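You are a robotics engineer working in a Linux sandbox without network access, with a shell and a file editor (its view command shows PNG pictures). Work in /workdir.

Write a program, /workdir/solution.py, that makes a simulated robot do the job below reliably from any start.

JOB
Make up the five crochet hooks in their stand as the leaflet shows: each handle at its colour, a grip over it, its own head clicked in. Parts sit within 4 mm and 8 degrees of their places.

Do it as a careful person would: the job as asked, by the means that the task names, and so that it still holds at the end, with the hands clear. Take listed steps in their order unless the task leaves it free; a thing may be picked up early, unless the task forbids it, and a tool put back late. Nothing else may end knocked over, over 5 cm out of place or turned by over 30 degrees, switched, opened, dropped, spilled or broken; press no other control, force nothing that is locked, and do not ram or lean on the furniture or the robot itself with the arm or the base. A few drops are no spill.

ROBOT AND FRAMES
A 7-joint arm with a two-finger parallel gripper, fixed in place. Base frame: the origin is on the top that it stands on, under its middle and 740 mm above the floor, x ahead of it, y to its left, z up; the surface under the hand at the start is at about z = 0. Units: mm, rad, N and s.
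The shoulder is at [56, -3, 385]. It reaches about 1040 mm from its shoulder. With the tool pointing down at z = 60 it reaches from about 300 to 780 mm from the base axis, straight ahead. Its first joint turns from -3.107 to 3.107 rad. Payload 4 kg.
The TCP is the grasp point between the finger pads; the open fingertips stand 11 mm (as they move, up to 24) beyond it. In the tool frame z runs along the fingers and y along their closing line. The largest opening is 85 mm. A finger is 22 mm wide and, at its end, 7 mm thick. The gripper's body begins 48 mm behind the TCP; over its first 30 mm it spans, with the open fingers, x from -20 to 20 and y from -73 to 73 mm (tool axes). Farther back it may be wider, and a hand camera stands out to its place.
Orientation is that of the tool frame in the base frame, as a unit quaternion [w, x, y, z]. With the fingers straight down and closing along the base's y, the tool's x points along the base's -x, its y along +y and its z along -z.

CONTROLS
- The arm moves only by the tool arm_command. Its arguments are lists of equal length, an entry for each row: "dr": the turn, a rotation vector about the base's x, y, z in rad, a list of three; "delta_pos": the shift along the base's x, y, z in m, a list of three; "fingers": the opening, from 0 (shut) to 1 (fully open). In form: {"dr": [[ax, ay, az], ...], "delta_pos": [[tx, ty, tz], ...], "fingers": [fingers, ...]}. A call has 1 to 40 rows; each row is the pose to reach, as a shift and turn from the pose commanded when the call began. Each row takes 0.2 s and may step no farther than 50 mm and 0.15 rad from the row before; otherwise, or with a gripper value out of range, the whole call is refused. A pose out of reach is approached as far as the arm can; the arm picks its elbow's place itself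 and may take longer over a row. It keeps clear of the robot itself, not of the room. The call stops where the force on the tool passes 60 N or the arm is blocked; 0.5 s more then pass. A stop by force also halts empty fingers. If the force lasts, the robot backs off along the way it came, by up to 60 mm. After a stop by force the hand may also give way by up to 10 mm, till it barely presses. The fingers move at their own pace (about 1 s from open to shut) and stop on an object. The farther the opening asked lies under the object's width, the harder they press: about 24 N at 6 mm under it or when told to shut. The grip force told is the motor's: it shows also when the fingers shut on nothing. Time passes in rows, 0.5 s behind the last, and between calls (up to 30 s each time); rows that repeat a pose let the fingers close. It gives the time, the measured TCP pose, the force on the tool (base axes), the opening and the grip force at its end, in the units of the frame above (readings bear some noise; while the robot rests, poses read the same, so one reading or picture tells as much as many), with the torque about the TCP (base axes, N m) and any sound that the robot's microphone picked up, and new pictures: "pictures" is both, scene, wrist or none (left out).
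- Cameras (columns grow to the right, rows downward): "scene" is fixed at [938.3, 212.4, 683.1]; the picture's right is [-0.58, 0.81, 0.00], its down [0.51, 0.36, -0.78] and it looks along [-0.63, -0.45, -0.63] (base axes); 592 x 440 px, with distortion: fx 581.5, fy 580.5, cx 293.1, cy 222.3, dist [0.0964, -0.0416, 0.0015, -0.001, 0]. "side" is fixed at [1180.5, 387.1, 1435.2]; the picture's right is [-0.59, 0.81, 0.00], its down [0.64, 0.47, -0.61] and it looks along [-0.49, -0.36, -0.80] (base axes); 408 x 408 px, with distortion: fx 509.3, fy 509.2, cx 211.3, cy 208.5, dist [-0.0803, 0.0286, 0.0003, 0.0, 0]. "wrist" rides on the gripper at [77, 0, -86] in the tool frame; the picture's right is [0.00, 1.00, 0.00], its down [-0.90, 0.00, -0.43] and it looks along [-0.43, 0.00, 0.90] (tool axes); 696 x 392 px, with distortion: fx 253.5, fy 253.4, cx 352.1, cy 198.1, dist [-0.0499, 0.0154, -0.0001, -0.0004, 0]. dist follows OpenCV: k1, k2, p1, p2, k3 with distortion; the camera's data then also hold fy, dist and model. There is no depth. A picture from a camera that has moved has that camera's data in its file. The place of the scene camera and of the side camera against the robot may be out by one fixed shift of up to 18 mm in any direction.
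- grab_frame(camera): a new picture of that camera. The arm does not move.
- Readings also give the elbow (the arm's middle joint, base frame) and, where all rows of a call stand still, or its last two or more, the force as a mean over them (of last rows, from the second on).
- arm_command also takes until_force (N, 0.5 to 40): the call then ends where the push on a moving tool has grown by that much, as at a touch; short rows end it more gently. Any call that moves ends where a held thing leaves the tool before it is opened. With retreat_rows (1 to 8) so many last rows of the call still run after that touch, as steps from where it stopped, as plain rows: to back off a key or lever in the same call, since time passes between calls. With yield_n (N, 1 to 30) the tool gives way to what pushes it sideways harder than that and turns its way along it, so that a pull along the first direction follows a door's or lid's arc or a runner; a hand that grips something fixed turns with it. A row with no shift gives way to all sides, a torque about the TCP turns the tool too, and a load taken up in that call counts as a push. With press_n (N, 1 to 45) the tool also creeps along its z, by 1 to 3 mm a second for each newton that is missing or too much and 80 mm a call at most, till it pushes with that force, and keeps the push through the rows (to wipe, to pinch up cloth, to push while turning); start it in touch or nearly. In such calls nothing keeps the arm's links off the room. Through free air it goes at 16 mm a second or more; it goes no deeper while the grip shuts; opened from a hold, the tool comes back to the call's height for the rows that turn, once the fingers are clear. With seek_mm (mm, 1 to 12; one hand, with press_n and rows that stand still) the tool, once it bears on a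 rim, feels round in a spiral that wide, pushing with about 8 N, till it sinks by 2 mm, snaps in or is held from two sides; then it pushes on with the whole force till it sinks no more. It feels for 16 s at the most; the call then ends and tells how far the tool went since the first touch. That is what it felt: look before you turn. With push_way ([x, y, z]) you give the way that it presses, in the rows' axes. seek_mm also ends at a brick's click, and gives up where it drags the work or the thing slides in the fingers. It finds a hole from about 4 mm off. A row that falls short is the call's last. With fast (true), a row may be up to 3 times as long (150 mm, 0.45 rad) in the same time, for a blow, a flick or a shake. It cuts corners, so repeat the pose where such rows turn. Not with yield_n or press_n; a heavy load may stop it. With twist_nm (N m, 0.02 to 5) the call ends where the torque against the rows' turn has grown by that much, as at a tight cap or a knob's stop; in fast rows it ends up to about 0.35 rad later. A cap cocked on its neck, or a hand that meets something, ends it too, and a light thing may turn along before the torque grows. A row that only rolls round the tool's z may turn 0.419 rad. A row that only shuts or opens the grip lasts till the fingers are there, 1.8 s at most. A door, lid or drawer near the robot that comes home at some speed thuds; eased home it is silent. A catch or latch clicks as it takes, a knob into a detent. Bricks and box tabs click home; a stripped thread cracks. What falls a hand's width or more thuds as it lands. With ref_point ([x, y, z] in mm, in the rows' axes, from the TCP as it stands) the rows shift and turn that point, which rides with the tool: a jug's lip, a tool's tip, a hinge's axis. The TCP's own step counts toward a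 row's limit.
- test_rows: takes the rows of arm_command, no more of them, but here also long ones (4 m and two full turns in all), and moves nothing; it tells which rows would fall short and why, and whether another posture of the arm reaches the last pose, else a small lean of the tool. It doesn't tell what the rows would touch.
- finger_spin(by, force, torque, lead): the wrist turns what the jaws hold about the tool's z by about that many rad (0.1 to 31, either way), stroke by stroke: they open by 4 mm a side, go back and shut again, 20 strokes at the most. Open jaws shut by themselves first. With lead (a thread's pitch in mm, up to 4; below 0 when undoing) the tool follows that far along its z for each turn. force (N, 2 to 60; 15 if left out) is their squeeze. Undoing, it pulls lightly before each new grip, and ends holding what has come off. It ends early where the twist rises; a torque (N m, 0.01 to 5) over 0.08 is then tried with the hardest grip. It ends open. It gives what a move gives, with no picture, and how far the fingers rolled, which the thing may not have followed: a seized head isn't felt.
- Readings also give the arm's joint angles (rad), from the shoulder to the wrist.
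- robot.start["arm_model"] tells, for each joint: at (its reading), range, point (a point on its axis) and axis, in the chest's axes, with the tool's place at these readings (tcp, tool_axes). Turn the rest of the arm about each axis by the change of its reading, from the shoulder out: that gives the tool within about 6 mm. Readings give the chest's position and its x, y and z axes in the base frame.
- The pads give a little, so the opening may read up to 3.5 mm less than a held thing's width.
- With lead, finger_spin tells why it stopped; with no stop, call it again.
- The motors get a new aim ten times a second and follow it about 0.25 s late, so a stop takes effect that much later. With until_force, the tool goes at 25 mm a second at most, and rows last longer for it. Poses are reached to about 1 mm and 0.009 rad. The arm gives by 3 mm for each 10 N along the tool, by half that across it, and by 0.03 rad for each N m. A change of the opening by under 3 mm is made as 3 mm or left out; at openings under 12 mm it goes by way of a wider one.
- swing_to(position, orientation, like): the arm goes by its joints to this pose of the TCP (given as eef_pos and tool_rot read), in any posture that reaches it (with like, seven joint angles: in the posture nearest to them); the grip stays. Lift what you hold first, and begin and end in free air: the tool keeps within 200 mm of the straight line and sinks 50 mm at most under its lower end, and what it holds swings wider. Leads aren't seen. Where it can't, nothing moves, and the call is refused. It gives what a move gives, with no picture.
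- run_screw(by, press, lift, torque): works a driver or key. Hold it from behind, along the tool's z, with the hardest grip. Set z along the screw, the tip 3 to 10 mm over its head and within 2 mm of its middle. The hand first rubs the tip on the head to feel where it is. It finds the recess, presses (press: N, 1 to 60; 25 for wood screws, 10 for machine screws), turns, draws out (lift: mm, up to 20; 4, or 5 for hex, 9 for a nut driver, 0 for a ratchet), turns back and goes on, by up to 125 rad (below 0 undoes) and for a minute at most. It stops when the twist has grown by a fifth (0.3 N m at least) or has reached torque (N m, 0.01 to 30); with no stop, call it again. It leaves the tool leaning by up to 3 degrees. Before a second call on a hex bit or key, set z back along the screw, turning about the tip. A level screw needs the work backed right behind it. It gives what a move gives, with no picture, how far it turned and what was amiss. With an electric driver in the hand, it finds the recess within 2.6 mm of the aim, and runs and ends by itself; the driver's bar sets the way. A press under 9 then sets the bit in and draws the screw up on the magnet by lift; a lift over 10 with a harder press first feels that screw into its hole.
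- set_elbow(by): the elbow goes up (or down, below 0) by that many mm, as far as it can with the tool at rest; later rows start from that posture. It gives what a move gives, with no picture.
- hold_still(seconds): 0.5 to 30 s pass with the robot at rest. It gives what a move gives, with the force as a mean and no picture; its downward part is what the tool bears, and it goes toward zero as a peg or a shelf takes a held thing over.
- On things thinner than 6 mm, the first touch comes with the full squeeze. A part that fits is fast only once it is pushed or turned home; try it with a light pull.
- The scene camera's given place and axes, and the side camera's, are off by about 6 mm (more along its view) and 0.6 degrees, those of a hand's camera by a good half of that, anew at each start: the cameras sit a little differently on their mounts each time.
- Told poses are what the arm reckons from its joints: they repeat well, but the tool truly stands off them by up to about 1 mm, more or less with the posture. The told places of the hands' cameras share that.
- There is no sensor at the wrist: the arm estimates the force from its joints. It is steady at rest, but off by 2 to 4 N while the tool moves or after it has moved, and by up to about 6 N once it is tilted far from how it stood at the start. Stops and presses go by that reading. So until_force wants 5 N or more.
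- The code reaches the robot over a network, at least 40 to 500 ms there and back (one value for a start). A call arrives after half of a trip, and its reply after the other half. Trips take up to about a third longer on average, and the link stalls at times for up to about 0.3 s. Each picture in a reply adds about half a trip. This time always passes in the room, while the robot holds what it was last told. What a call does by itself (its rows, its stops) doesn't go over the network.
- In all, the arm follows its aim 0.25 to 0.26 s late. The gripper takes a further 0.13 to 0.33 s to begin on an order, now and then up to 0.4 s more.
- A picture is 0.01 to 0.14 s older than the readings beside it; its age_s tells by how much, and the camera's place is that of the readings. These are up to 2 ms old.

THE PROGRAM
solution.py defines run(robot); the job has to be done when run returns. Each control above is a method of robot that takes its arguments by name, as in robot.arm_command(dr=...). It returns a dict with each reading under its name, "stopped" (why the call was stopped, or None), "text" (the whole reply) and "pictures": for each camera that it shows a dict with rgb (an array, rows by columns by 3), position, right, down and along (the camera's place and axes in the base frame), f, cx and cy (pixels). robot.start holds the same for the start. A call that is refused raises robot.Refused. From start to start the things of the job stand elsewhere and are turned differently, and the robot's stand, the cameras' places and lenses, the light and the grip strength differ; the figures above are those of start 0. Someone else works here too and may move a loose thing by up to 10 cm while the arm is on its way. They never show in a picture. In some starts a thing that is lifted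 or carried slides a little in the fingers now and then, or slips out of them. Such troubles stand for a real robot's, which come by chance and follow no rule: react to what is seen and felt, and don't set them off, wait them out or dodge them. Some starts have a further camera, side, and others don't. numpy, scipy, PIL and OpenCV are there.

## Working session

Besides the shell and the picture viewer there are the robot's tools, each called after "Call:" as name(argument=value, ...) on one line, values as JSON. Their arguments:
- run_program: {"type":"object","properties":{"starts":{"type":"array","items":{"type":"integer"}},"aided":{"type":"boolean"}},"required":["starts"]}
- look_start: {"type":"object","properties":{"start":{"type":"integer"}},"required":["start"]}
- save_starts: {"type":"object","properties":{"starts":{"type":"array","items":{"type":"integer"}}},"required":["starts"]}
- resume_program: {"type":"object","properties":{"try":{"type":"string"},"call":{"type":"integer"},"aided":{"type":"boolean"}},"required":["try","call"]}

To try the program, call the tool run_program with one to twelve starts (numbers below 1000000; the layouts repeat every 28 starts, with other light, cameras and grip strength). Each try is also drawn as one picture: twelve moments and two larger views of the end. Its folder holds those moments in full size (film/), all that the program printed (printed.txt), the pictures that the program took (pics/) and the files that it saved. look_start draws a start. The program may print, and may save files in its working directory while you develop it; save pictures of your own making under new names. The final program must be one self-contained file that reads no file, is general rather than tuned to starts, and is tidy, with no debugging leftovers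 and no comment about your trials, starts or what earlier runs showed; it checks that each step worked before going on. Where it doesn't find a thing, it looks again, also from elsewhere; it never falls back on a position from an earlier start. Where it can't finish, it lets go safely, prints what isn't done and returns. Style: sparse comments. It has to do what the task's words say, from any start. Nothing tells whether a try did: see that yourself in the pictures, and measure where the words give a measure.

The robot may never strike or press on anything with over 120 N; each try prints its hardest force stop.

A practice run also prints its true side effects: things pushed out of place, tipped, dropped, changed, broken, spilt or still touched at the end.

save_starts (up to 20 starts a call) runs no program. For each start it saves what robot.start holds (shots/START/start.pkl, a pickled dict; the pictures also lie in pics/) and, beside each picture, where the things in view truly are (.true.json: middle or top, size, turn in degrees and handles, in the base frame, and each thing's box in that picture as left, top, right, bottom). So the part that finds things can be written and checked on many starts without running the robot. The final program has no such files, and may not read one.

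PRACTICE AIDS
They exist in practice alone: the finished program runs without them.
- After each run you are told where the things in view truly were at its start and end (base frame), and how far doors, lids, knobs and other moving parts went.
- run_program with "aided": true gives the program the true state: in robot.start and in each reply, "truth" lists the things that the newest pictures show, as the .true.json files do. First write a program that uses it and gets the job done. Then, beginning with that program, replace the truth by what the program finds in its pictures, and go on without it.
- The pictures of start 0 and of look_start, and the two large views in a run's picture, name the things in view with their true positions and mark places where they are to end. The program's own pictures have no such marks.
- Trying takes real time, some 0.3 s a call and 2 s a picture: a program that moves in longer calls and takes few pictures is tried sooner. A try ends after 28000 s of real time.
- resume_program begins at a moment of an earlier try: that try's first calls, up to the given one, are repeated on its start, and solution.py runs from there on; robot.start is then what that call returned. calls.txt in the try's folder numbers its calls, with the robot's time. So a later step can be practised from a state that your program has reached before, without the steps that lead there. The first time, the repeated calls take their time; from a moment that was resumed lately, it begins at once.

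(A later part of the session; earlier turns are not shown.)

```bash
cd /workdir && wc -l src/*.py && cat src/a_base.py src/c_move.py
```

```text
  266 src/a_base.py
  452 src/b_see.py
  159 src/c_move.py
  668 src/d_job.py
   31 src/dev.py
 1576 total
"""Makes up five crochet hooks in their stand: handles, then grips, then heads."""
import copy
import itertools

import cv2
import numpy as np
from scipy.ndimage import maximum_filter1d, uniform_filter1d
from scipy.optimize import least_squares
from scipy.spatial.transform import Rotation

# Lengths are in mm and angles in rad. Colours are in the order of the stand's labels.
COLOURS = ("green", "red", "blue", "purple", "yellow")
UP = np.array([0.0, 0.0, 1.0])


def turn(vector):
    return Rotation.from_rotvec(vector).as_matrix()


def about(axis, angle):
    """Rotation matrices about x, y or z (0, 1, 2) for an array of angles."""
    return turn(np.asarray(angle, float).reshape(-1, 1) * np.eye(3)[axis]).reshape(np.shape(angle) + (3, 3))


def tool_frame(heading, tilt):
    """The camera looks toward heading; a positive tilt lowers the camera's side."""
    return about(2, heading) @ about(1, np.pi - np.asarray(tilt))


def wrap(angle):
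    return (angle + np.pi) % (2 * np.pi) - np.pi


def at(xy, z):
    return np.array([xy[0], xy[1], z], float)


def level_distance(a, b):
    return np.hypot(a[0] - b[0], a[1] - b[1])


def unit(v):
    return v / np.maximum(np.linalg.norm(v, axis=-1, keepdims=True), 1e-9)


def ramp(value, low, high):
    return np.clip((value - low) / (high - low), 0, 1)


def grid(*axes):
    return np.stack(np.meshgrid(*axes, indexing="ij"), -1).reshape(-1, len(axes))


def span(half, step):
    return np.arange(-round(half / step), round(half / step) + 1) * float(step)


def carry(pose, points):
    """Points of a thing's own frame in the base frame, for a pose (x, y, yaw) or an array of them."""
    pose = np.asarray(pose, float)
    return np.asarray(points, float) @ about(2, -pose[..., 2]) + (pose * (1, 1, 0))[..., None, :]


# ---------------------------------------------------------------- the hand

CAMERA_AT = np.array([76.8, 0.0, -86.6])
CAMERA_AXES = np.array([[0, 1, 0], [-0.9028, 0, -0.4301], [-0.4301, 0, 0.9028]])


def tip_reach(gap):
    """How far the fingertips stand beyond the TCP."""
    return np.sqrt(57.5 ** 2 - (gap / 2 - 5.7) ** 2) - 33.0


def finger_links(gap):
    """Each link of a finger: its ends in the tool's y and z, its radius and its half width."""
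    h, e = gap / 2, tip_reach(gap)
    drive = 0.68 - 0.8 * gap / 85
    inner, outer = (h + 7.5, e - 44.5), (h + 25.5, e - 51)
    knuckle = (30.6 + 31.7 * np.cos(drive), -83.5 + 31.7 * np.sin(drive))
    return [((h + 4, e - 4), (h + 4, e - 34), 4, 11), ((h + 9, e - 22), (h + 10, e - 40), 5.5, 8),
            (inner, outer, 6.5, 13.5), ((13.2, -77.5), inner, 6.5, 19.5),
            (outer, knuckle, 6.5, 13.5), (knuckle, (30.6, -83.5), 7, 13.5)]


def hand_solids(gap):
    """The parts of the hand that its own camera sees, each as the corners of a convex solid."""
    ring = np.exp(1j * np.pi / 4 * (np.arange(8) + 0.5)) * 1.06
    solids = [np.array(list(itertools.product((-20, 20), (-22, 22), (-80, -62))), float),
              np.array([(40 * c.real, 40 * c.imag, z) for c in ring for z in (-76, -100)])]
    for side in (-1, 1):
        h, e = gap / 2, tip_reach(gap)
        solids.append(np.array(list(itertools.product((-11, 11), (side * h, side * (h + 7.5)), (e, e - 38)))))
        for a, b, r, w in finger_links(gap)[1:]:
            solids.append(np.array([(x, side * (y + r * c.real), z + r * c.imag)
                                    for y, z in (a, b) for c in ring for x in (-w, w)]))
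    return solids


def hand_balls(gap):
    """Balls (x, y, z, radius) in the tool frame that fill the hand, its camera and the wrist."""
    balls, links = [], finger_links(gap)
    links[0] = (np.subtract(links[0][0], (0, 6)),) + links[0][1:]  # the grasp itself keeps the very tips clear
    for (a, b, r, w), side in itertools.product(links, (-1, 1)):
        count = int(np.hypot(*np.subtract(a, b)) / (1.5 * r)) + 2
        for (y, z), x in itertools.product(np.linspace(a, b, count), np.linspace(r - w, w - r, 2 + (w > 2 * r))):
            balls.append((x, side * y, z, r))
    balls += [(x, y, -68, 12) for x in (-9, 9) for y in (-15, 0, 15)]
    balls += [(0, 0, z, 42) for z in (-105, -130)] + [(0, 0, z, 50) for z in range(-165, -330, -35)]
    balls += [(82 + 0.9 * s, y, -96 + 0.43 * s, 18) for s in (-7, 7) for y in (-7, 7)]
    balls += [(55, 0, -115, 18), (-42, 0, -122, 26)] + [(60, y, -168, 26) for y in (-25, 25)]
    return np.array(balls, float)


# ---------------------------------------------------------------- the arm

class Kinematics:
    def __init__(self, start):
        model, chest = start["arm_model"], np.array(start["chest position"])
        self.rest, self.limits = np.array(model["at"]), np.array(model["range"])
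        self.points, self.axes = np.array(model["point"]) + chest, unit(np.array(model["axis"]))
        self.tcp, self.frame = np.array(model["tcp"]) + chest, np.array(model["tool_axes"]).T
        self.shoulder = at(self.points[0], self.points[1][2])
        self.upper, self.fore, self.hand = (np.linalg.norm(a - b) for a, b in (
            self.points[[1, 3]], self.points[[3, 5]], (self.points[5], self.tcp)))

    def bearing(self, p):
        return np.arctan2(p[1] - self.shoulder[1], p[0] - self.shoulder[0])

    def forward(self, q):
        frame, shift = np.eye(3), np.zeros(3)
        for point, axis, angle in zip(self.points, self.axes, q - self.rest):
            step = turn(axis * angle)
            shift, frame = shift + frame @ (point - step @ point), frame @ step
        return frame @ self.tcp + shift, frame @ self.frame

    def inverse(self, p, frame, flip=False):
        """Joint angles with the elbow up, and their least margin to a limit, for arrays of poses."""
        wrist = p - self.hand * frame[..., 2] - self.shoulder
        r, d = np.hypot(wrist[..., 0], wrist[..., 1]), np.linalg.norm(wrist, axis=-1)
        a, b = self.upper, self.fore
        q1 = np.arctan2(wrist[..., 1], wrist[..., 0])
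        q2 = np.arctan2(r, wrist[..., 2]) - np.arccos(np.clip((a * a + d * d - b * b) / (2 * a * d), -1, 1))
        q4 = np.arccos(np.clip((d * d - a * a - b * b) / (2 * a * b), -1, 1))
        m = np.swapaxes(about(2, q1) @ about(1, q2 + q4), -1, -2) @ frame @ about(2, np.pi)
        q5, q6 = -np.arctan2(m[..., 1, 2], m[..., 0, 2]), np.arccos(np.clip(m[..., 2, 2], -1, 1))
        q7 = -np.arctan2(m[..., 2, 1], -m[..., 2, 0])
        if flip:
            q5, q6, q7 = wrap(q5 + np.pi), -q6, wrap(q7 + np.pi)
        q = np.stack([q1, q2, 0 * q1, q4, q5, q6, q7], -1)
        margin = np.minimum(q - self.limits[:, 0], self.limits[:, 1] - q).min(-1)
        return q, np.minimum(margin, q4 - 0.22)


# ---------------------------------------------------------------- pictures

HUES = dict(green=113, red=0, blue=225, purple=265, yellow=43, wood=33)


def sample(image, pixels, outside=0.0):
    flat = np.asarray(pixels, np.float32).reshape(-1, 2)
    padded = np.resize(flat, (len(flat) // 1024 + 1, 1024, 2)) if len(flat) else np.zeros((1, 1, 2), np.float32)
    values = cv2.remap(image, padded, None, cv2.INTER_LINEAR, borderValue=(outside,) * 3)
    return values.reshape((-1,) + image.shape[2:])[:len(flat)].reshape(pixels.shape[:-1] + image.shape[2:])


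class View:
    """A picture with its camera. fix corrects the camera's told place (mm) and axes (rad)."""

    def __init__(self, picture, fix=np.zeros(6), gap=None):
        self.rgb = np.asarray(picture["rgb"], np.float32)
        self.light = (self.rgb / 255) ** 2.2
        u, _, vt = np.linalg.svd(np.array([picture[k] for k in ("right", "down", "along")], float))
        self.told_axes, self.told_place = u @ vt, np.array(picture["position"], float)
        self.focal = np.array([picture["f"], picture.get("fy", picture["f"])])
        self.centre = np.array([picture["cx"], picture["cy"]])
        self.dist = np.array(picture.get("dist", np.zeros(5)), float)
        self.gap, self.cache = gap, {}
        self.refit(fix)

    def refit(self, fix):
        self.axes = turn(fix[3:]) @ self.told_axes
        self.place = self.told_place + fix[:3] @ self.told_axes
        self.cache.pop("hand", None)
        return self

    def project(self, points):
        local = (points - self.place) @ self.axes.T
        depth = np.maximum(local[..., 2], 1.0)
        x, y = local[..., 0] / depth, local[..., 1] / depth
        r2 = np.minimum(x * x + y * y, 1.5 * np.sum((self.centre / self.focal) ** 2))
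        k1, k2, p1, p2, k3 = self.dist
        scale = 1 + r2 * (k1 + r2 * (k2 + r2 * k3))
        bent = np.stack([x * scale + 2 * p1 * x * y + p2 * (r2 + 2 * x * x),
                         y * scale + 2 * p2 * x * y + p1 * (r2 + 2 * y * y)], -1)
        return bent * self.focal + self.centre

    def on_plane(self, pixels, z):
        matrix = np.array([[self.focal[0], 0, self.centre[0]], [0, self.focal[1], self.centre[1]], [0, 0, 1]])
        flat = cv2.undistortPoints(np.array(pixels, float).reshape(-1, 1, 2), matrix, self.dist)[:, 0]
        rays = np.c_[flat, np.ones(len(flat))] @ self.axes
        return self.place + rays * (z - self.place[2]) / np.minimum(rays[:, 2:], -1e-3)

    def tool(self):
        """The tool's pose, from the told pose of the camera that rides on it."""
        frame = self.told_axes.T @ CAMERA_AXES
        return self.told_place - frame @ CAMERA_AT, frame

    def imagined(self, p, frame, fix, gap):
        """The hand's camera as it would stand at another pose of the tool."""
        view = copy.copy(self)
        view.told_axes, view.told_place, view.cache, view.gap = CAMERA_AXES @ frame.T, p + frame @ CAMERA_AT, {}, gap
        return view.refit(fix)

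    def paint(self, mask, points, grow=0):
        points = points[(points - self.place) @ self.axes[2] > 5]
        if len(points) < 3:
            return
        outline = cv2.convexHull(np.clip(self.project(points) * 16, -3e4, 3e4).astype(np.int32))
        cv2.fillConvexPoly(mask, outline, 1, shift=4)
        if grow:
            cv2.polylines(mask, [outline], True, 1, 2 * grow, shift=4)

    def masked(self, solids, grow):
        mask = np.zeros(self.rgb.shape[:2], np.float32)
        for solid in solids:
            self.paint(mask, solid, grow)
        return mask

    def hand_mask(self):
        if "hand" not in self.cache:
            tcp, frame = self.tool()
            self.cache["hand"] = self.masked([] if self.gap is None else [
                solid @ frame.T + tcp for solid in hand_solids(self.gap)], 2)
        return self.cache["hand"]

    def colours(self):
        """Hue, saturation and brightness, all against the grey of the top."""
        if "hsv" not in self.cache:
            rgb = cv2.GaussianBlur(self.rgb, (0, 0), 0.6)
            some = rgb[::4, ::4].reshape(-1, 3)
            grey = some[(some.min(1) > np.maximum(70, 0.78 * some.max(1))) & (some.max(1) < 252)]
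            grey = np.vstack([grey, np.full(3, 180, np.float32)])
            r, g, b = cv2.split(rgb / np.median(grey / grey.mean(1, keepdims=True), 0))
            high, low = np.maximum(np.maximum(r, g), b), np.minimum(np.minimum(r, g), b)
            hue = np.degrees(np.arctan2(1.732 * (g - b), 2 * r - g - b))
            self.cache["hsv"] = hue, (high - low) / (high + 10), (high + 4) / np.median(grey)
        return self.cache["hsv"]

    def tint(self, name):
        """How well each pixel fits a colour, from 0 to 1."""
        if name not in self.cache:
            hue, saturation, brightness = self.colours()
            if name == "black":
                fit = ramp(np.log(brightness), np.log(0.52), np.log(0.24)) * ramp(saturation, 0.38, 0.22)
            elif name == "deep":
                fit = ramp(np.log(brightness), np.log(0.6), np.log(0.06))
            elif name == "ink":
                fit = ramp(saturation, 0.13, 0.3)
            else:
                fit = ramp(abs((hue - HUES[name] + 180) % 360 - 180), 24, 12)
                fit *= ramp(saturation, *((0.52, 0.68) if name == "yellow" else (0.14, 0.36)))
                if name == "wood":
                    fit *= ramp(saturation, 0.72, 0.6)
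            self.cache[name] = fit.astype(np.float32)
        return self.cache[name]


# ---------------------------------------------------------------- moving

class Trouble(Exception):
    """A step did not work."""


POINT = np.zeros((1, 4))
ROBOT_POSTS, ROBOT_PLATE = [(60, 0, 52, 460), (-50, 175, 45, 1500)], (15, 45, 0, 106, 172, 101)


class Room:
    """What the hand must keep off: the top, posts (x, y, radius, top), boxes (pose, half sizes, top), the leaflet."""

    def __init__(self, posts, boxes, leaflet):
        self.posts, self.boxes, self.leaflet = ROBOT_POSTS + posts, [ROBOT_PLATE] + boxes, leaflet

    def clearance(self, balls, p, frame=np.eye(3), floor=0):
        """The least distance of the balls from all that, for arrays of tool poses."""
        points = (balls[:, :3] @ np.swapaxes(frame, -1, -2) + p[..., None, :]).astype(np.float32)
        x, y, z = np.moveaxis(points, -1, 0)

        def beyond(aside, above):
            return np.hypot(np.maximum(aside, 0), np.maximum(above, 0)) + np.minimum(np.maximum(aside, above), 0)

        def local(cx, cy, yaw):
            c, s = np.float32(np.cos(yaw)), np.float32(np.sin(yaw))
            return (x - cx) * c + (y - cy) * s, (y - cy) * c - (x - cx) * s

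        least = z - floor
        for cx, cy, radius, top in np.array(self.posts, np.float32):
            least = np.minimum(least, beyond(np.hypot(x - cx, y - cy) - radius, z - top))
        for cx, cy, yaw, half_u, half_v, top in np.array(self.boxes, np.float32):
            u, v = local(cx, cy, yaw)
            least = np.minimum(least, beyond(beyond(abs(u) - half_u, abs(v) - half_v), z - top))
        if self.leaflet is not None:
            u, v = local(*np.float32(self.leaflet))
            wedge = np.maximum(np.maximum(z * np.sin(LEAN) - v * np.cos(LEAN), v - 200), z - LEAFLET[1] * np.cos(LEAN))
            least = np.minimum(least, beyond(abs(u) - LEAFLET[0] / 2, wedge) - 6)
        return (least - balls[:, 3]).min(-1)


class Arm:
    """The robot's controls, by absolute poses. p and frame are the pose last commanded."""

    def __init__(self, robot):
        self.robot, self.reply, self.model = robot, robot.start, Kinematics(robot.start)
        self.opening, self.lost_at, self.heard = 85.0, None, ""
        self.resync()

    @property
    def here(self):
        return np.array(self.reply["eef_pos"], float)

    @property
    def gap(self):
        return self.reply["finger_gap"]

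    def resync(self):
        w, x, y, z = self.reply["tool_rot"]
        self.p, self.frame = self.here, Rotation.from_quat([x, y, z, w]).as_matrix()

    def interrupted(self, p, frame):
        """Notes how a move to a pose ended; tells whether it was only cut short by a change in the grasp."""
        stopped = self.reply["stopped"] or ""
        self.p, self.frame = p, frame
        self.heard += str(self.reply.get("heard") or "")
        if stopped or np.linalg.norm(self.here - p) > 12:
            self.resync()
        if "left the tool" in stopped:
            self.lost_at = self.here
        return "left the tool" in stopped

    def rows(self, p, frame, step, rest):
        shift, spin = p - self.p, Rotation.from_matrix(frame @ self.frame.T).as_rotvec()
        count = int(max(np.linalg.norm(shift) / step, np.linalg.norm(spin) / 0.12)) + 1
        shares = np.minimum(np.arange(1, count + rest + 1) / count, 1)[:, None]
        return dict(dr=(shares * spin).tolist(), delta_pos=(shares * shift / 1000).tolist(),
                    fingers=[self.opening / 85] * len(shares))

    def move(self, p=None, frame=None, step=40, rest=0, picture=False, **options):
        """A straight move; tells whether it met something."""
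        p = self.p if p is None else np.array(p, float)
        frame = self.frame if frame is None else frame
        for _ in range(3):
            self.reply = self.robot.arm_command(**self.rows(p, frame, step, rest + 2 * picture),
                                                pictures="wrist" if picture else "none", **options)
            trace("move", p.round(1), options, self.reply)  # DEV
            if not self.interrupted(p, frame):
                return bool(self.reply["stopped"])
        return False

    def can_reach(self, p):
        return "fall short" not in self.robot.test_rows(**self.rows(p, self.frame, 40, 0))["text"]

    def fingers(self, opening):
        self.opening = opening
        self.move()

    def posture(self, p, frame):
        """The joint angles for a pose, with the wrist as it is now where that has room; or None."""
        now = np.array(self.reply["joint angles"])
        options = [self.model.inverse(p, frame, flip) for flip in (False, True)]
        options = [(np.abs(q - now).max() + 3 * (abs(q[4]) > 2) + 10 * max(0, 0.15 - margin), k, q)
                   for k, (q, margin) in enumerate(options) if margin > 0.01]
        return min(options)[2] if options else None

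    def swing(self, p, frame, q):
        x, y, z, w = Rotation.from_matrix(frame).as_quat()
        for _ in range(3):
            self.reply = self.robot.swing_to(position=p.tolist(), orientation=[w, x, y, z], like=q.tolist())
            trace("swing", p.round(1), q.round(2), self.reply)  # DEV
            if not self.interrupted(p, frame):
                break
        if self.reply["stopped"] or np.linalg.norm(self.here - p) > 12:
            raise Trouble("the arm did not get to where it was sent")

    def travel(self, p, frame, room, balls):
        """Goes to a pose by the joints, rising first as far as it takes for the way to be clear."""
        refusals = 0
        for floor in np.arange(0, 300, 45) + min(p[2], self.p[2]):
            if self.p[2] < floor - 1:
                self.move(at(self.p, floor))
            goal = at(p, max(p[2], floor))
            now, then = np.array(self.reply["joint angles"]), self.posture(goal, frame)
            if then is None or refusals == 2:
                break
            way = np.linspace(now, then, 4 + int(abs(then - now).max() / 0.06))
            places, frames = map(np.array, zip(*map(self.model.forward, way)))
            free = room.clearance(balls, places, frames)
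            if free.min() < min(18, free[-1] - 1, max(free[0] - 1, 10)):
                continue
            legs = int(abs(then - now)[:6].max() / 0.9) + 1
            try:
                for q in np.linspace(now, then, legs + 1)[1:-1]:
                    self.swing(*self.model.forward(q), q)
                self.swing(goal, frame, then)
            except self.robot.Refused as refusal:
                log("refused", refusal, goal, now, then)  # DEV
                refusals += 1
                continue
            if goal[2] > p[2]:
                self.move(p)
            return
        raise Trouble("the arm finds no way there")

    def strain(self, p, frames, rises):
        """What it costs the arm to hold these poses and to go straight up from them; infinite where it can't."""
        best = np.full(len(p), np.inf)
        now = np.array(self.reply["joint angles"])
        for flip in (False, True):
            q, margin = self.model.inverse(p + np.array(rises)[:, None, None] * UP, frames, flip)
            margin, bend = margin.min(0), abs(q[..., 5]).min(0)
            swivel = np.ptp(q[..., [4, 6]], axis=0).max(-1)
            cost = (2 * ramp(margin, 0.35, 0.05) ** 2 + 2 * ramp(bend, 0.5, 0.15) ** 2 + swivel
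                    + 0.06 * abs(q[-1] - now).max(-1) + 0.5 * ramp(abs(q[0, :, 4]), 1, 2))
            best = np.minimum(best, np.where((margin > 0.05) & (bend > 0.15) & (swivel < 1), cost, np.inf))
        return best
```

```bash
cd /workdir && cat src/d_job.py | head -420
```

```text
# ---------------------------------------------------------------- the job

RACK_TOP, LOOKOUT, PAD, TOO_COSTLY = 22.0, 310.0, 6.0, 12.0
# Per kind: the foot's height in its rack, in the finished hook and when only dropped into it, how deep it goes in,
# where on it the pads take it, its width there, and the opening that holds it.
# A grip that is squeezed flat won't go over a handle.
KINDS = dict(handle=dict(racked=6, fitted=12, dropped=12, depth=22, grasp=64, width=11, hold=0),
             grip=dict(racked=0, fitted=58.3, dropped=58.3, depth=39.7, grasp=22, width=21.6, hold=18),
             head=dict(racked=10, fitted=86, dropped=93.3, depth=12, grasp=19.5, width=15.6, hold=0))
# Ways to come at a part: the fingers' skew to a lying part, their play round it, and what that costs.
# A part that is taken askew turns straight as the fingers close.
STYLES = ((0, 16, 0), (0, 7, 1.5), (0.3, 22, 1.5), (-0.3, 22, 1.5), (0.6, 34, 3), (-0.6, 34, 3))
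# The levels at which a fallen part may rest, and whether it stands there.
FALLS = (((0, 7, 14, RACK_TOP), False), ((STAND[2],), False), ((0, RACK_TOP, STAND[2]), True))
# Where to try next after a miss, from the measured place: ahead of the hand and to its side.
TRIES = ((0, 0), (0, 0), (2, 0), (-2, 0), (0, 1.6), (0, -1.6), (4, 0), (-4, 0), (6, 0), (-6, 0))


def slant(frames):
    """The cost of holding the tool away from straight down."""
    angle = np.arccos(np.clip(-frames[..., 2, 2], -1, 1))
    return angle + 0.9 * angle ** 2


class Job:
    def __init__(self, robot):
        self.arm, self.fix = Arm(robot), np.zeros(6)
        self.stand = self.leaflet = self.view = None
        self.held, self.taken_at, self.setbacks = None, None, 0
        self.racks, self.loose, self.fitted, self.failed_grasps = {}, [], set(), []

    # ---- what is where

    def in_hook(self, kind, k, colour=None, state="fitted"):
        foot = at(carry(self.stand, HOLES)[k], KINDS[kind][state])
        return Part(kind, colour or ("black" if kind == "grip" else COLOURS[k]), foot, sunk=STAND[2] - foot[2] + 1)

    def open_hooks(self, kind):
        """The hooks that are ready for a part of this kind."""
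        under = list(itertools.takewhile(kind.__ne__, KINDS))
        return [k for k in range(5) if (kind, k) not in self.fitted and all((u, k) in self.fitted for u in under)]

    def parts(self, but_at=None):
        """The known parts, but for those at a place."""
        parts = self.loose + [self.in_hook(*key) for key in self.fitted]
        return [part for part in parts if but_at is None or level_distance(part.middle, but_at) > 6]

    def room(self, but_at=None):
        posts = [post for part in self.parts(but_at) for post in part.posts()
                 if but_at is None or level_distance(post, but_at) < 170]
        stand = [] if self.stand is None else [(*self.stand, *STAND)]
        return Room(posts, list(self.racks.values()) + stand, self.leaflet)

    def balls(self, gap):
        balls = hand_balls(gap)
        return balls if self.held is None else np.r_[balls, self.held.balls()]

    def hidden(self, view, parts, point=None):
        """The pixels in which the hand, what it holds or parts may hide what is at a point, or the stand."""
        if point is not None:
            parts = [p for p in parts if level_distance(p.middle, view.place) < level_distance(point, view.place) + 5]
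        if self.held is not None:
            parts = parts + [self.held.moved(*view.tool())]
        return np.maximum(view.hand_mask(), view.masked([solid for p in parts for solid in p.solids()], 2))

    # ---- looking round

    def look(self, p=None, frame=None):
        down = p is not None and p[2] < self.arm.p[2] - 5
        if self.arm.move(p, frame, picture=True, **(dict(until_force=12) if down else {})):
            raise Trouble("the hand was stopped on its way")
        self.view = View(self.arm.reply["pictures"]["wrist"], self.fix, self.arm.gap)
        keepview(self)  # DEV
        return self.view

    def look_from(self, xy, z, heading):
        """A picture from the handiest pose near the one asked for."""
        shoulder = self.arm.model.shoulder
        out = at(xy, 0) - at(shoulder, 0)
        aim = at(shoulder + unit(out) * np.clip(np.linalg.norm(out), 300, 680), z)
        inward, swerve = grid(span(120, 20), span(0.6, 0.15)).T
        places, frames = aim - inward[:, None] * unit(out), tool_frame(heading + swerve, 0 * swerve)
        room, balls = self.room(), self.balls(self.arm.opening)
        cost = self.arm.strain(places, frames, [0]) + abs(inward) / 40 + 3 * abs(swerve)
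        cost[room.clearance(balls, places, frames) < 12] = np.inf
        for k in np.argsort(cost)[:3]:
            if np.isfinite(cost[k]):
                try:
                    self.arm.travel(places[k], frames[k], room, balls)
                    return [self.look()]
                except Trouble as trouble:
                    log("look_from", trouble)  # DEV
        return []

    def stand_axes(self):
        """Along the stand away from the robot, across it away from the leaflet, and the latter's heading."""
        along = about(2, self.stand[2])[:, 0]
        along = along * np.sign(along @ (at(self.stand, 0) - self.arm.model.shoulder))
        across = np.cross(UP, along)
        if self.leaflet is not None and across @ about(2, self.leaflet[2])[:, 1] > 0:
            across = -across
        return along, across, np.arctan2(across[1], across[0])

    def spot_stand(self, views):
        """Finds the stand roughly, leaving out its drawings on the leaflet once that is known."""
        sheet = [] if self.leaflet is None else [leaflet_sheet(self.leaflet)]
        found = [find_stand(view, np.maximum(view.hand_mask(), view.masked(sheet, 0))) for view in views]
        found = [f for f in found if f[1] > 0.33 and (self.stand is None or level_distance(f[0], self.stand) < 160)]
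        if found:
            self.stand = max(found, key=lambda f: f[1])[0]
        return bool(found)

    def find_stand_again(self):
        views = self.look_at(self.stand)
        if not self.spot_stand(views):
            views += self.tour()
            if not self.spot_stand(views):
                raise Trouble("the stand is nowhere to be seen")
        self.stand = fit_stand(views, self.stand, [self.hidden(view, self.parts()) for view in views])[0]
        log("stand again", self.stand)  # DEV

    def begin(self):
        """Finds the stand and the leaflet, learns how the hand's camera sits, and finds the parts."""
        arm = self.arm
        first = [View(picture, gap=arm.gap if name == "wrist" else None) for name, picture in arm.reply["pictures"].items()]
        arm.opening = 0
        arm.move(at(arm.p, max(arm.p[2], LOOKOUT)))
        ahead = arm.model.bearing(arm.p)
        for bearing in ahead + np.array([0, 0.8, -0.8, 1.6, -1.6, 2.4, -2.4, np.pi]):
            if self.spot_stand(first):
                break
            first += self.look_from(arm.model.shoulder + 520 * about(2, bearing)[:, 0], LOOKOUT + 60, bearing)
        if self.stand is None:
            raise Trouble("the stand is nowhere to be seen")
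        leaflet, score = find_leaflet(first, leaflet_guesses(self.stand))
        self.leaflet = leaflet if score > 0.3 else None
        views = self.tour()
        if not self.spot_stand(views):
            raise Trouble("the stand is nowhere to be seen")
        self.fix, self.stand, _ = calibrate(views, self.stand)
        self.spot_leaflet(views)
        heading = self.stand_axes()[2]
        for z, swerve in ((190, np.pi), (190, np.pi / 2), (190, 0), (140, 0)):
            views += self.look_from(self.stand, z, heading + swerve)
        self.fix, self.stand, share = calibrate(views, self.stand)
        log("calibrated", self.fix[:3], np.degrees(self.fix[3:]), share, self.stand, self.leaflet)  # DEV
        self.take_stock(views)

    def look_round(self, near=None):
        """Finds everything anew, with a nearer look at one place."""
        self.arm.opening = self.arm.opening if self.held else 0
        views = self.tour()
        if self.spot_stand(views):
            self.stand = fit_stand(views, self.stand, [self.hidden(v, self.parts()) for v in views])[0]
        if near is not None:
            views += self.look_at(near)
        self.check_hooks(views)
        self.take_stock(views)

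    def look_at(self, xy, heights=(230, LOOKOUT)):
        """Pictures of a place from two sides, each from the first of the heights that is free."""
        headings = self.stand_axes()[2] + np.array([np.pi, 0])
        return [view for heading in headings
                for view in next(filter(None, (self.look_from(xy, z, heading) for z in heights)), [])]

    def tour(self):
        along, across, heading = self.stand_axes()
        stops = ((0, 0, 0), (170, 110, 0), (-170, 110, np.pi), (0, 0, np.pi))
        return [view for u, v, swerve in stops
                for view in self.look_from(at(self.stand, 0) + u * along + v * across, LOOKOUT, heading + swerve)]

    def spot_leaflet(self, views):
        guesses = leaflet_guesses(self.stand)
        if self.leaflet is not None:
            views = views + self.look_from(carry(self.leaflet, [(0, -20, 0)])[0], LOOKOUT, self.leaflet[2] + np.pi / 2)
            guesses = self.leaflet + grid(span(30, 10), span(30, 10), span(0.08, 0.04))
        leaflet, score = find_leaflet(views, guesses)
        log("leaflet", self.leaflet, leaflet, score)  # DEV
        if score > 0.4:
            self.leaflet = leaflet

    def search(self, kind, colour, views, count, levels, standing):
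        """The best places for a part that stands or lies at one of some levels, over all the top round the stand."""
        part = Part(kind, colour, (0, 0, 0))
        solids = [solid for other in self.parts() for solid in other.solids()]
        solids += [] if self.leaflet is None else [leaflet_sheet(self.leaflet)]
        if max(levels) < STAND[2]:
            solids.append(carry(self.stand, grid([-1, 1], [-1, 1], [0, 1]) * STAND))
        elif colour in COLOURS:
            solids.append(carry(self.stand, LABELS[COLOURS.index(colour)] + grid([-19, 19], [-10, 10], [0])))
        masks = [np.maximum(view.hand_mask(), view.masked(solids, 0)) for view in views]
        if standing:
            height, axes, spread = part.centre, UP[None], (4, 4, 0.01, 0.01, 0.01)
        else:
            height, spread = part.radius, (3, 4, 4, 0.15, 0.15)
            axes = about(2, np.arange(0, np.pi if kind == "grip" else 2 * np.pi, np.pi / 12))[..., 0]
        places = grid(span(600, 4), span(600, 4), np.add(levels, height))
        places = places[np.hypot(*places.T[:2]) < 600] + at(self.stand, 0)
        free = self.room().clearance(POINT, places)
        found = [fit_part(guess, views, masks, spread, (3, 2, 2))
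                 for guess in candidates(part, places[(free > 3) & (free < height + 16)], axes, views, masks, count + 4)]
        found = [(share * best_shift(guess, views, masks, 0)[1], guess) for guess, share in found]
        log("search", kind, colour, levels, standing, [(round(float(s), 2), p.middle.round().tolist()) for s, p in found if s > 0.2])  # DEV
        return sorted(found, key=lambda f: -f[0])

    def examine(self, part):
        """A fallen part's pose from near pictures, or None where they don't show it."""
        views = self.look_at(part.middle, (130, 180, 230, LOOKOUT))
        masks = [self.hidden(view, self.parts(), part.middle) for view in views]
        found, share = fit_fallen(part, views, masks)
        score = best_shift(found, views, masks, 0)[1] if views else 0
        log("examine", part, "share %.2f score %.2f" % (share, score), found.middle, found.axis)  # DEV
        for view, mask in zip(views, masks): show(self, view, found, mask)  # DEV
        return found if share * score > 0.25 else None

    def wanted(self):
        """The parts that are neither fitted nor found, as (kind, colour, how many)."""
        known = [(part.kind, part.colour) for part in self.parts()]
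        needs = [(kind, colour, 1) for kind in ("handle", "head") for colour in COLOURS] + [("grip", "black", 5)]
        return [(kind, colour, n - known.count((kind, colour))) for kind, colour, n in needs
                if n > known.count((kind, colour))]

    def take_stock(self, views):
        """Finds the loose parts; while some are missing, looks from farther round the stand."""
        along, across, heading = self.stand_axes()
        farther = [(-300, -60), (300, -60), (-150, 280), (250, 280), (-450, 120), (450, 120), (0, -120)]
        self.loose = []
        while True:
            self.find_loose(views)
            if not self.wanted() or not farther:
                return
            u, v = farther.pop(0)
            place = at(self.stand, 0) + u * along + v * across
            views = views + self.look_from(place, LOOKOUT, heading + np.pi * (v < 0))

    def find_loose(self, views):
        """Looks for the wanted parts as they were laid out, then in the hooks, then wherever they may have fallen."""
        for kind, colour, count in self.wanted():
            found = self.search(kind, colour, views, count, [KINDS[kind]["racked"]], True)
            self.loose += [part for score, part in found[:count] if score > 0.42]
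            self.note_rack(kind)
        for kind, colour, count in self.wanted():
            dropped = [self.in_hook(kind, k, colour, "dropped") for k in self.open_hooks(kind)]
            self.loose += [part for part in dropped if self.shows(part, views) > 0.5][:count]
        for kind, colour, count in self.wanted():
            found = sorted((f for fall in FALLS for f in self.search(kind, colour, views, count, *fall)), key=lambda f: -f[0])
            guesses = [part for score, part in found[:count + 1] if score > 0.25]
            self.loose += itertools.islice(filter(None, map(self.examine, guesses)), count)
        log("missing", self.wanted())  # DEV

    def note_rack(self, kind):
        xy = np.array([part.foot[:2] for part in self.loose if part.kind == kind and part.stands])
        if kind != "grip" and len(xy) == 5:
            _, sizes, ways = np.linalg.svd(xy - xy.mean(0))
            if sizes[1] < 6:
                self.racks[kind] = (*xy.mean(0), np.arctan2(ways[0, 1], ways[0, 0]), 125, 26, RACK_TOP)

    def shows(self, part, views):
        """How well the pictures show a part in a hook."""
        score = best_shift(part, views, [self.hidden(view, self.parts(part.foot), part.middle) for view in views], 3)[1]
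        log("check", part, part.foot, "%.2f" % score)  # DEV
        return score

    def check_hooks(self, views):
        """Forgets, from the top down, the fitted parts that the pictures don't show in their places."""
        for k in range(5):
            for kind in [kind for kind in reversed(KINDS) if (kind, k) in self.fitted]:
                if self.shows(self.in_hook(kind, k), views) > 0.3:
                    break
                self.fitted.remove((kind, k))

    # ---- taking a part

    def cost(self, places, frames, balls, room, rises):
        cost = self.arm.strain(places, frames, rises)
        open_ = np.flatnonzero(np.isfinite(cost))
        if len(open_):
            free = room.clearance(balls, places[open_], frames[open_])
            cost[open_] += np.where(free > 2, 4 * ramp(free, 7, 2) + ramp(free, 25, 5) ** 2, np.inf)
        return cost

    def grasp_point(self, part, frames):
        """Where the TCP goes to take a part, for an array of tool frames."""
        facts = KINDS[part.kind]
        point = part.point(facts["grasp"])
        floor = part.point(part.profile[0, 0])[2] if part.stands else max(point[2] - part.radius, 0)
        lowest = point[2] + PAD * frames[..., 2, 2] - 11 * abs(frames[..., 2, 0])
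        rise = np.maximum(floor + 1.5 - lowest, 0)[..., None]
        return point + rise * UP - (tip_reach(facts["width"]) - PAD) * frames[..., 2]

    def placings(self, held, k):
        """The tool frames that hold a part upright over its hook, and what each costs."""
        frames = about(2, np.arange(0, 2 * np.pi, np.pi / 24)) @ held.frame.T
        foot = self.in_hook(held.kind, k).foot
        balls = hand_balls(KINDS[held.kind]["width"] + 10)
        return frames, self.cost(foot - frames @ held.foot, frames, balls, self.room(foot), (0, 45, 90))

    def grasps(self, part, k=None):
        """The ways to take a part, and to fit it to hook k, cheapest first, as (cost, part, tool frame, opening)."""
        room, onward, ways = self.room(part.middle), {}, []
        ends = [part] if part.stands or part.kind != "grip" else [part, part.pointing(-part.axis)]
        for (skew, play, extra), end in itertools.product(STYLES[:2] if part.stands else STYLES, ends):
            if any(way[0] < extra + 1.5 for way in ways):
                break
            headings = np.arange(0, 2 * np.pi, np.pi / 24 if part.stands else np.pi)
            headings += 0 if part.stands else np.arctan2(end.axis[1], end.axis[0]) + skew
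            frames = tool_frame(*grid(headings, np.radians(span(66, 6))).T)
            places, opening = self.grasp_point(end, frames), KINDS[part.kind]["width"] + play
            cost = self.cost(places, frames, hand_balls(opening), room, (0, 60, 120)) + slant(frames) + extra
            for middle, frame in self.failed_grasps:
                if np.linalg.norm(middle - part.middle) < 8:
                    cost += 1 + 1.5 * ramp(np.sum(frames * frame, (1, 2)), 2, 3)
            for n in np.flatnonzero(cost < cost.min() + 5):
                axis = frames[n].T @ end.axis
                key = round(np.arctan2(axis[0], axis[2]), 1)
                if key not in onward:
                    held = self.in_hand(end, places[n], frames[n])
                    onward[key] = 0 if k is None else self.placings(held, k)[1].min() + slant(held.frame)
                ways.append((cost[n] + onward[key], end, frames[n], opening))
        return sorted((way for way in ways if way[0] < TOO_COSTLY), key=lambda way: way[0])[:30:3]

    @staticmethod
    def in_hand(part, p, frame):
        """A part as the closed fingers will hold it, in the tool frame."""
        axis = unit(frame.T @ part.axis * (1, 0, 1))
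        height = KINDS[part.kind]["grasp"]
        return Part(part.kind, part.colour, frame.T @ (part.point(height) - p) * (1, 0, 1) - height * axis,
                    upright(axis, np.array([0, 1.0, 0])))

    def close_in(self, part, view, others, radius):
        """A part's place anew from a near picture, or None where it isn't about there."""
        mask = self.hidden(view, others, part.middle)
        shift, score = best_shift(part, [view], [mask], radius)
        lean = 0.015 if part.kind == "handle" else 0.003
        spread = (3, 3, 0.2, lean, lean) if part.stands else (0.3, 3, 3, 0.1, 0.01)
        found, share = max((fit_part(guess, [view], [mask], spread, (6, 4, 3, 2, 2)) for guess in (part, part.moved(shift))),
                           key=lambda f: f[1])
        log("close_in", part, "score %.2f share %.2f" % (score, share), found.middle - part.middle, np.degrees(found.axis[:2]))  # DEV
        show(self, view, found, mask)  # DEV
        return found if score > 0.25 and share > 0.3 else None

    def next_parts(self, kind):
        """The loose parts of a kind that can be fitted now, each with its hook."""
        for part in self.loose:
            hooks = [k for k in self.open_hooks(kind) if part.kind == kind and part.colour in ("black", COLOURS[k])]
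            if hooks:
                yield part, min(hooks, key=lambda k: level_distance(self.in_hook(kind, k).foot, part.foot))

    def pick(self, ways):
        arm = self.arm
        for cost, part, frame, opening in ways:
            try:
                arm.travel(self.grasp_point(part, frame) + 120 * UP, frame, self.room(), self.balls(arm.opening))
            except Trouble as trouble:
                log("no way", trouble)  # DEV
                continue
            log("GRASP", part, part.middle, "cost %.2f tilt %.0f opening %.0f" % (cost, np.degrees(np.arcsin(frame[2, 0])), opening))  # DEV
            if arm.can_reach(self.grasp_point(part, frame)):
                break
        else:
            raise Trouble(f"{part} is out of reach")
        self.failed_grasps.append((part.middle, frame))
        arm.opening, facts = opening, KINDS[part.kind]
        others, found = self.parts(part.middle), part
        for rise, radius in ((120, 18), (40, 6)):
            found = self.close_in(found, self.look(self.grasp_point(found, frame) + rise * UP), others, radius)
            if found is None:
                raise Trouble(f"{part} is no longer where it was")
        p = self.grasp_point(found, frame)
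        if arm.move(p, rest=1, until_force=12):
            raise Trouble(f"the hand met something on its way to {part}")
        for _ in range(3):
            arm.fingers(facts["hold"])
            arm.move(rest=2)
            log("closed", arm.gap, arm.reply["gripper_force"])  # DEV
            if arm.gap < facts["width"] + 1 or arm.reply["gripper_force"] > 2:
                break
            arm.fingers(opening - 3)
        self.loose = [other for other in self.loose if other in others]
        self.held, self.taken_at, arm.lost_at = self.in_hand(found, p, frame), (p, frame), None
        self.check_grasp()
        arm.move(p + 25 * UP, step=8)
        arm.move(p + 120 * UP)
        self.check_grasp()

    def holding(self):
        facts = KINDS[self.held.kind]
        if self.held.kind == "grip":
            return self.arm.reply["gripper_force"] > 1.2 or self.arm.gap > facts["hold"] + 0.6
        return self.arm.gap > 0.55 * facts["width"]

    def check_grasp(self):
        if not self.holding():
            part, self.held = self.held, None
            raise Trouble(f"{part} is not in the hand")

    # ---- fitting a part

    def see_held(self, views):
        """Follows the held part where it has slid in the fingers; tells how far up that was."""
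        self.check_grasp()
        slid = slide(self.held, views)
        self.held = self.held.moved(slid * self.held.axis)
        return slid

    def see_stand(self, view):
        """Whether a near picture shows the stand about where it was; follows a small shift."""
        hidden = self.hidden(view, self.parts())
        pose, share = fit_stand([view], self.stand, [hidden])
        moved = np.abs(carry(pose, HOLES) - carry(self.stand, HOLES)).max()
        log("stand", "labels %.2f share %.2f" % (labels_agree(view, pose, hidden), share), (pose - self.stand) * (1, 1, 57.3))  # DEV
        if share < 0.6 or moved > 4 or labels_agree(view, pose, hidden) < 0.35:
            return False
        self.stand = pose
        return True

    def see_seat(self, view, kind, k):
        """Where the part's foot has to go, from the handle that takes it; or None."""
```

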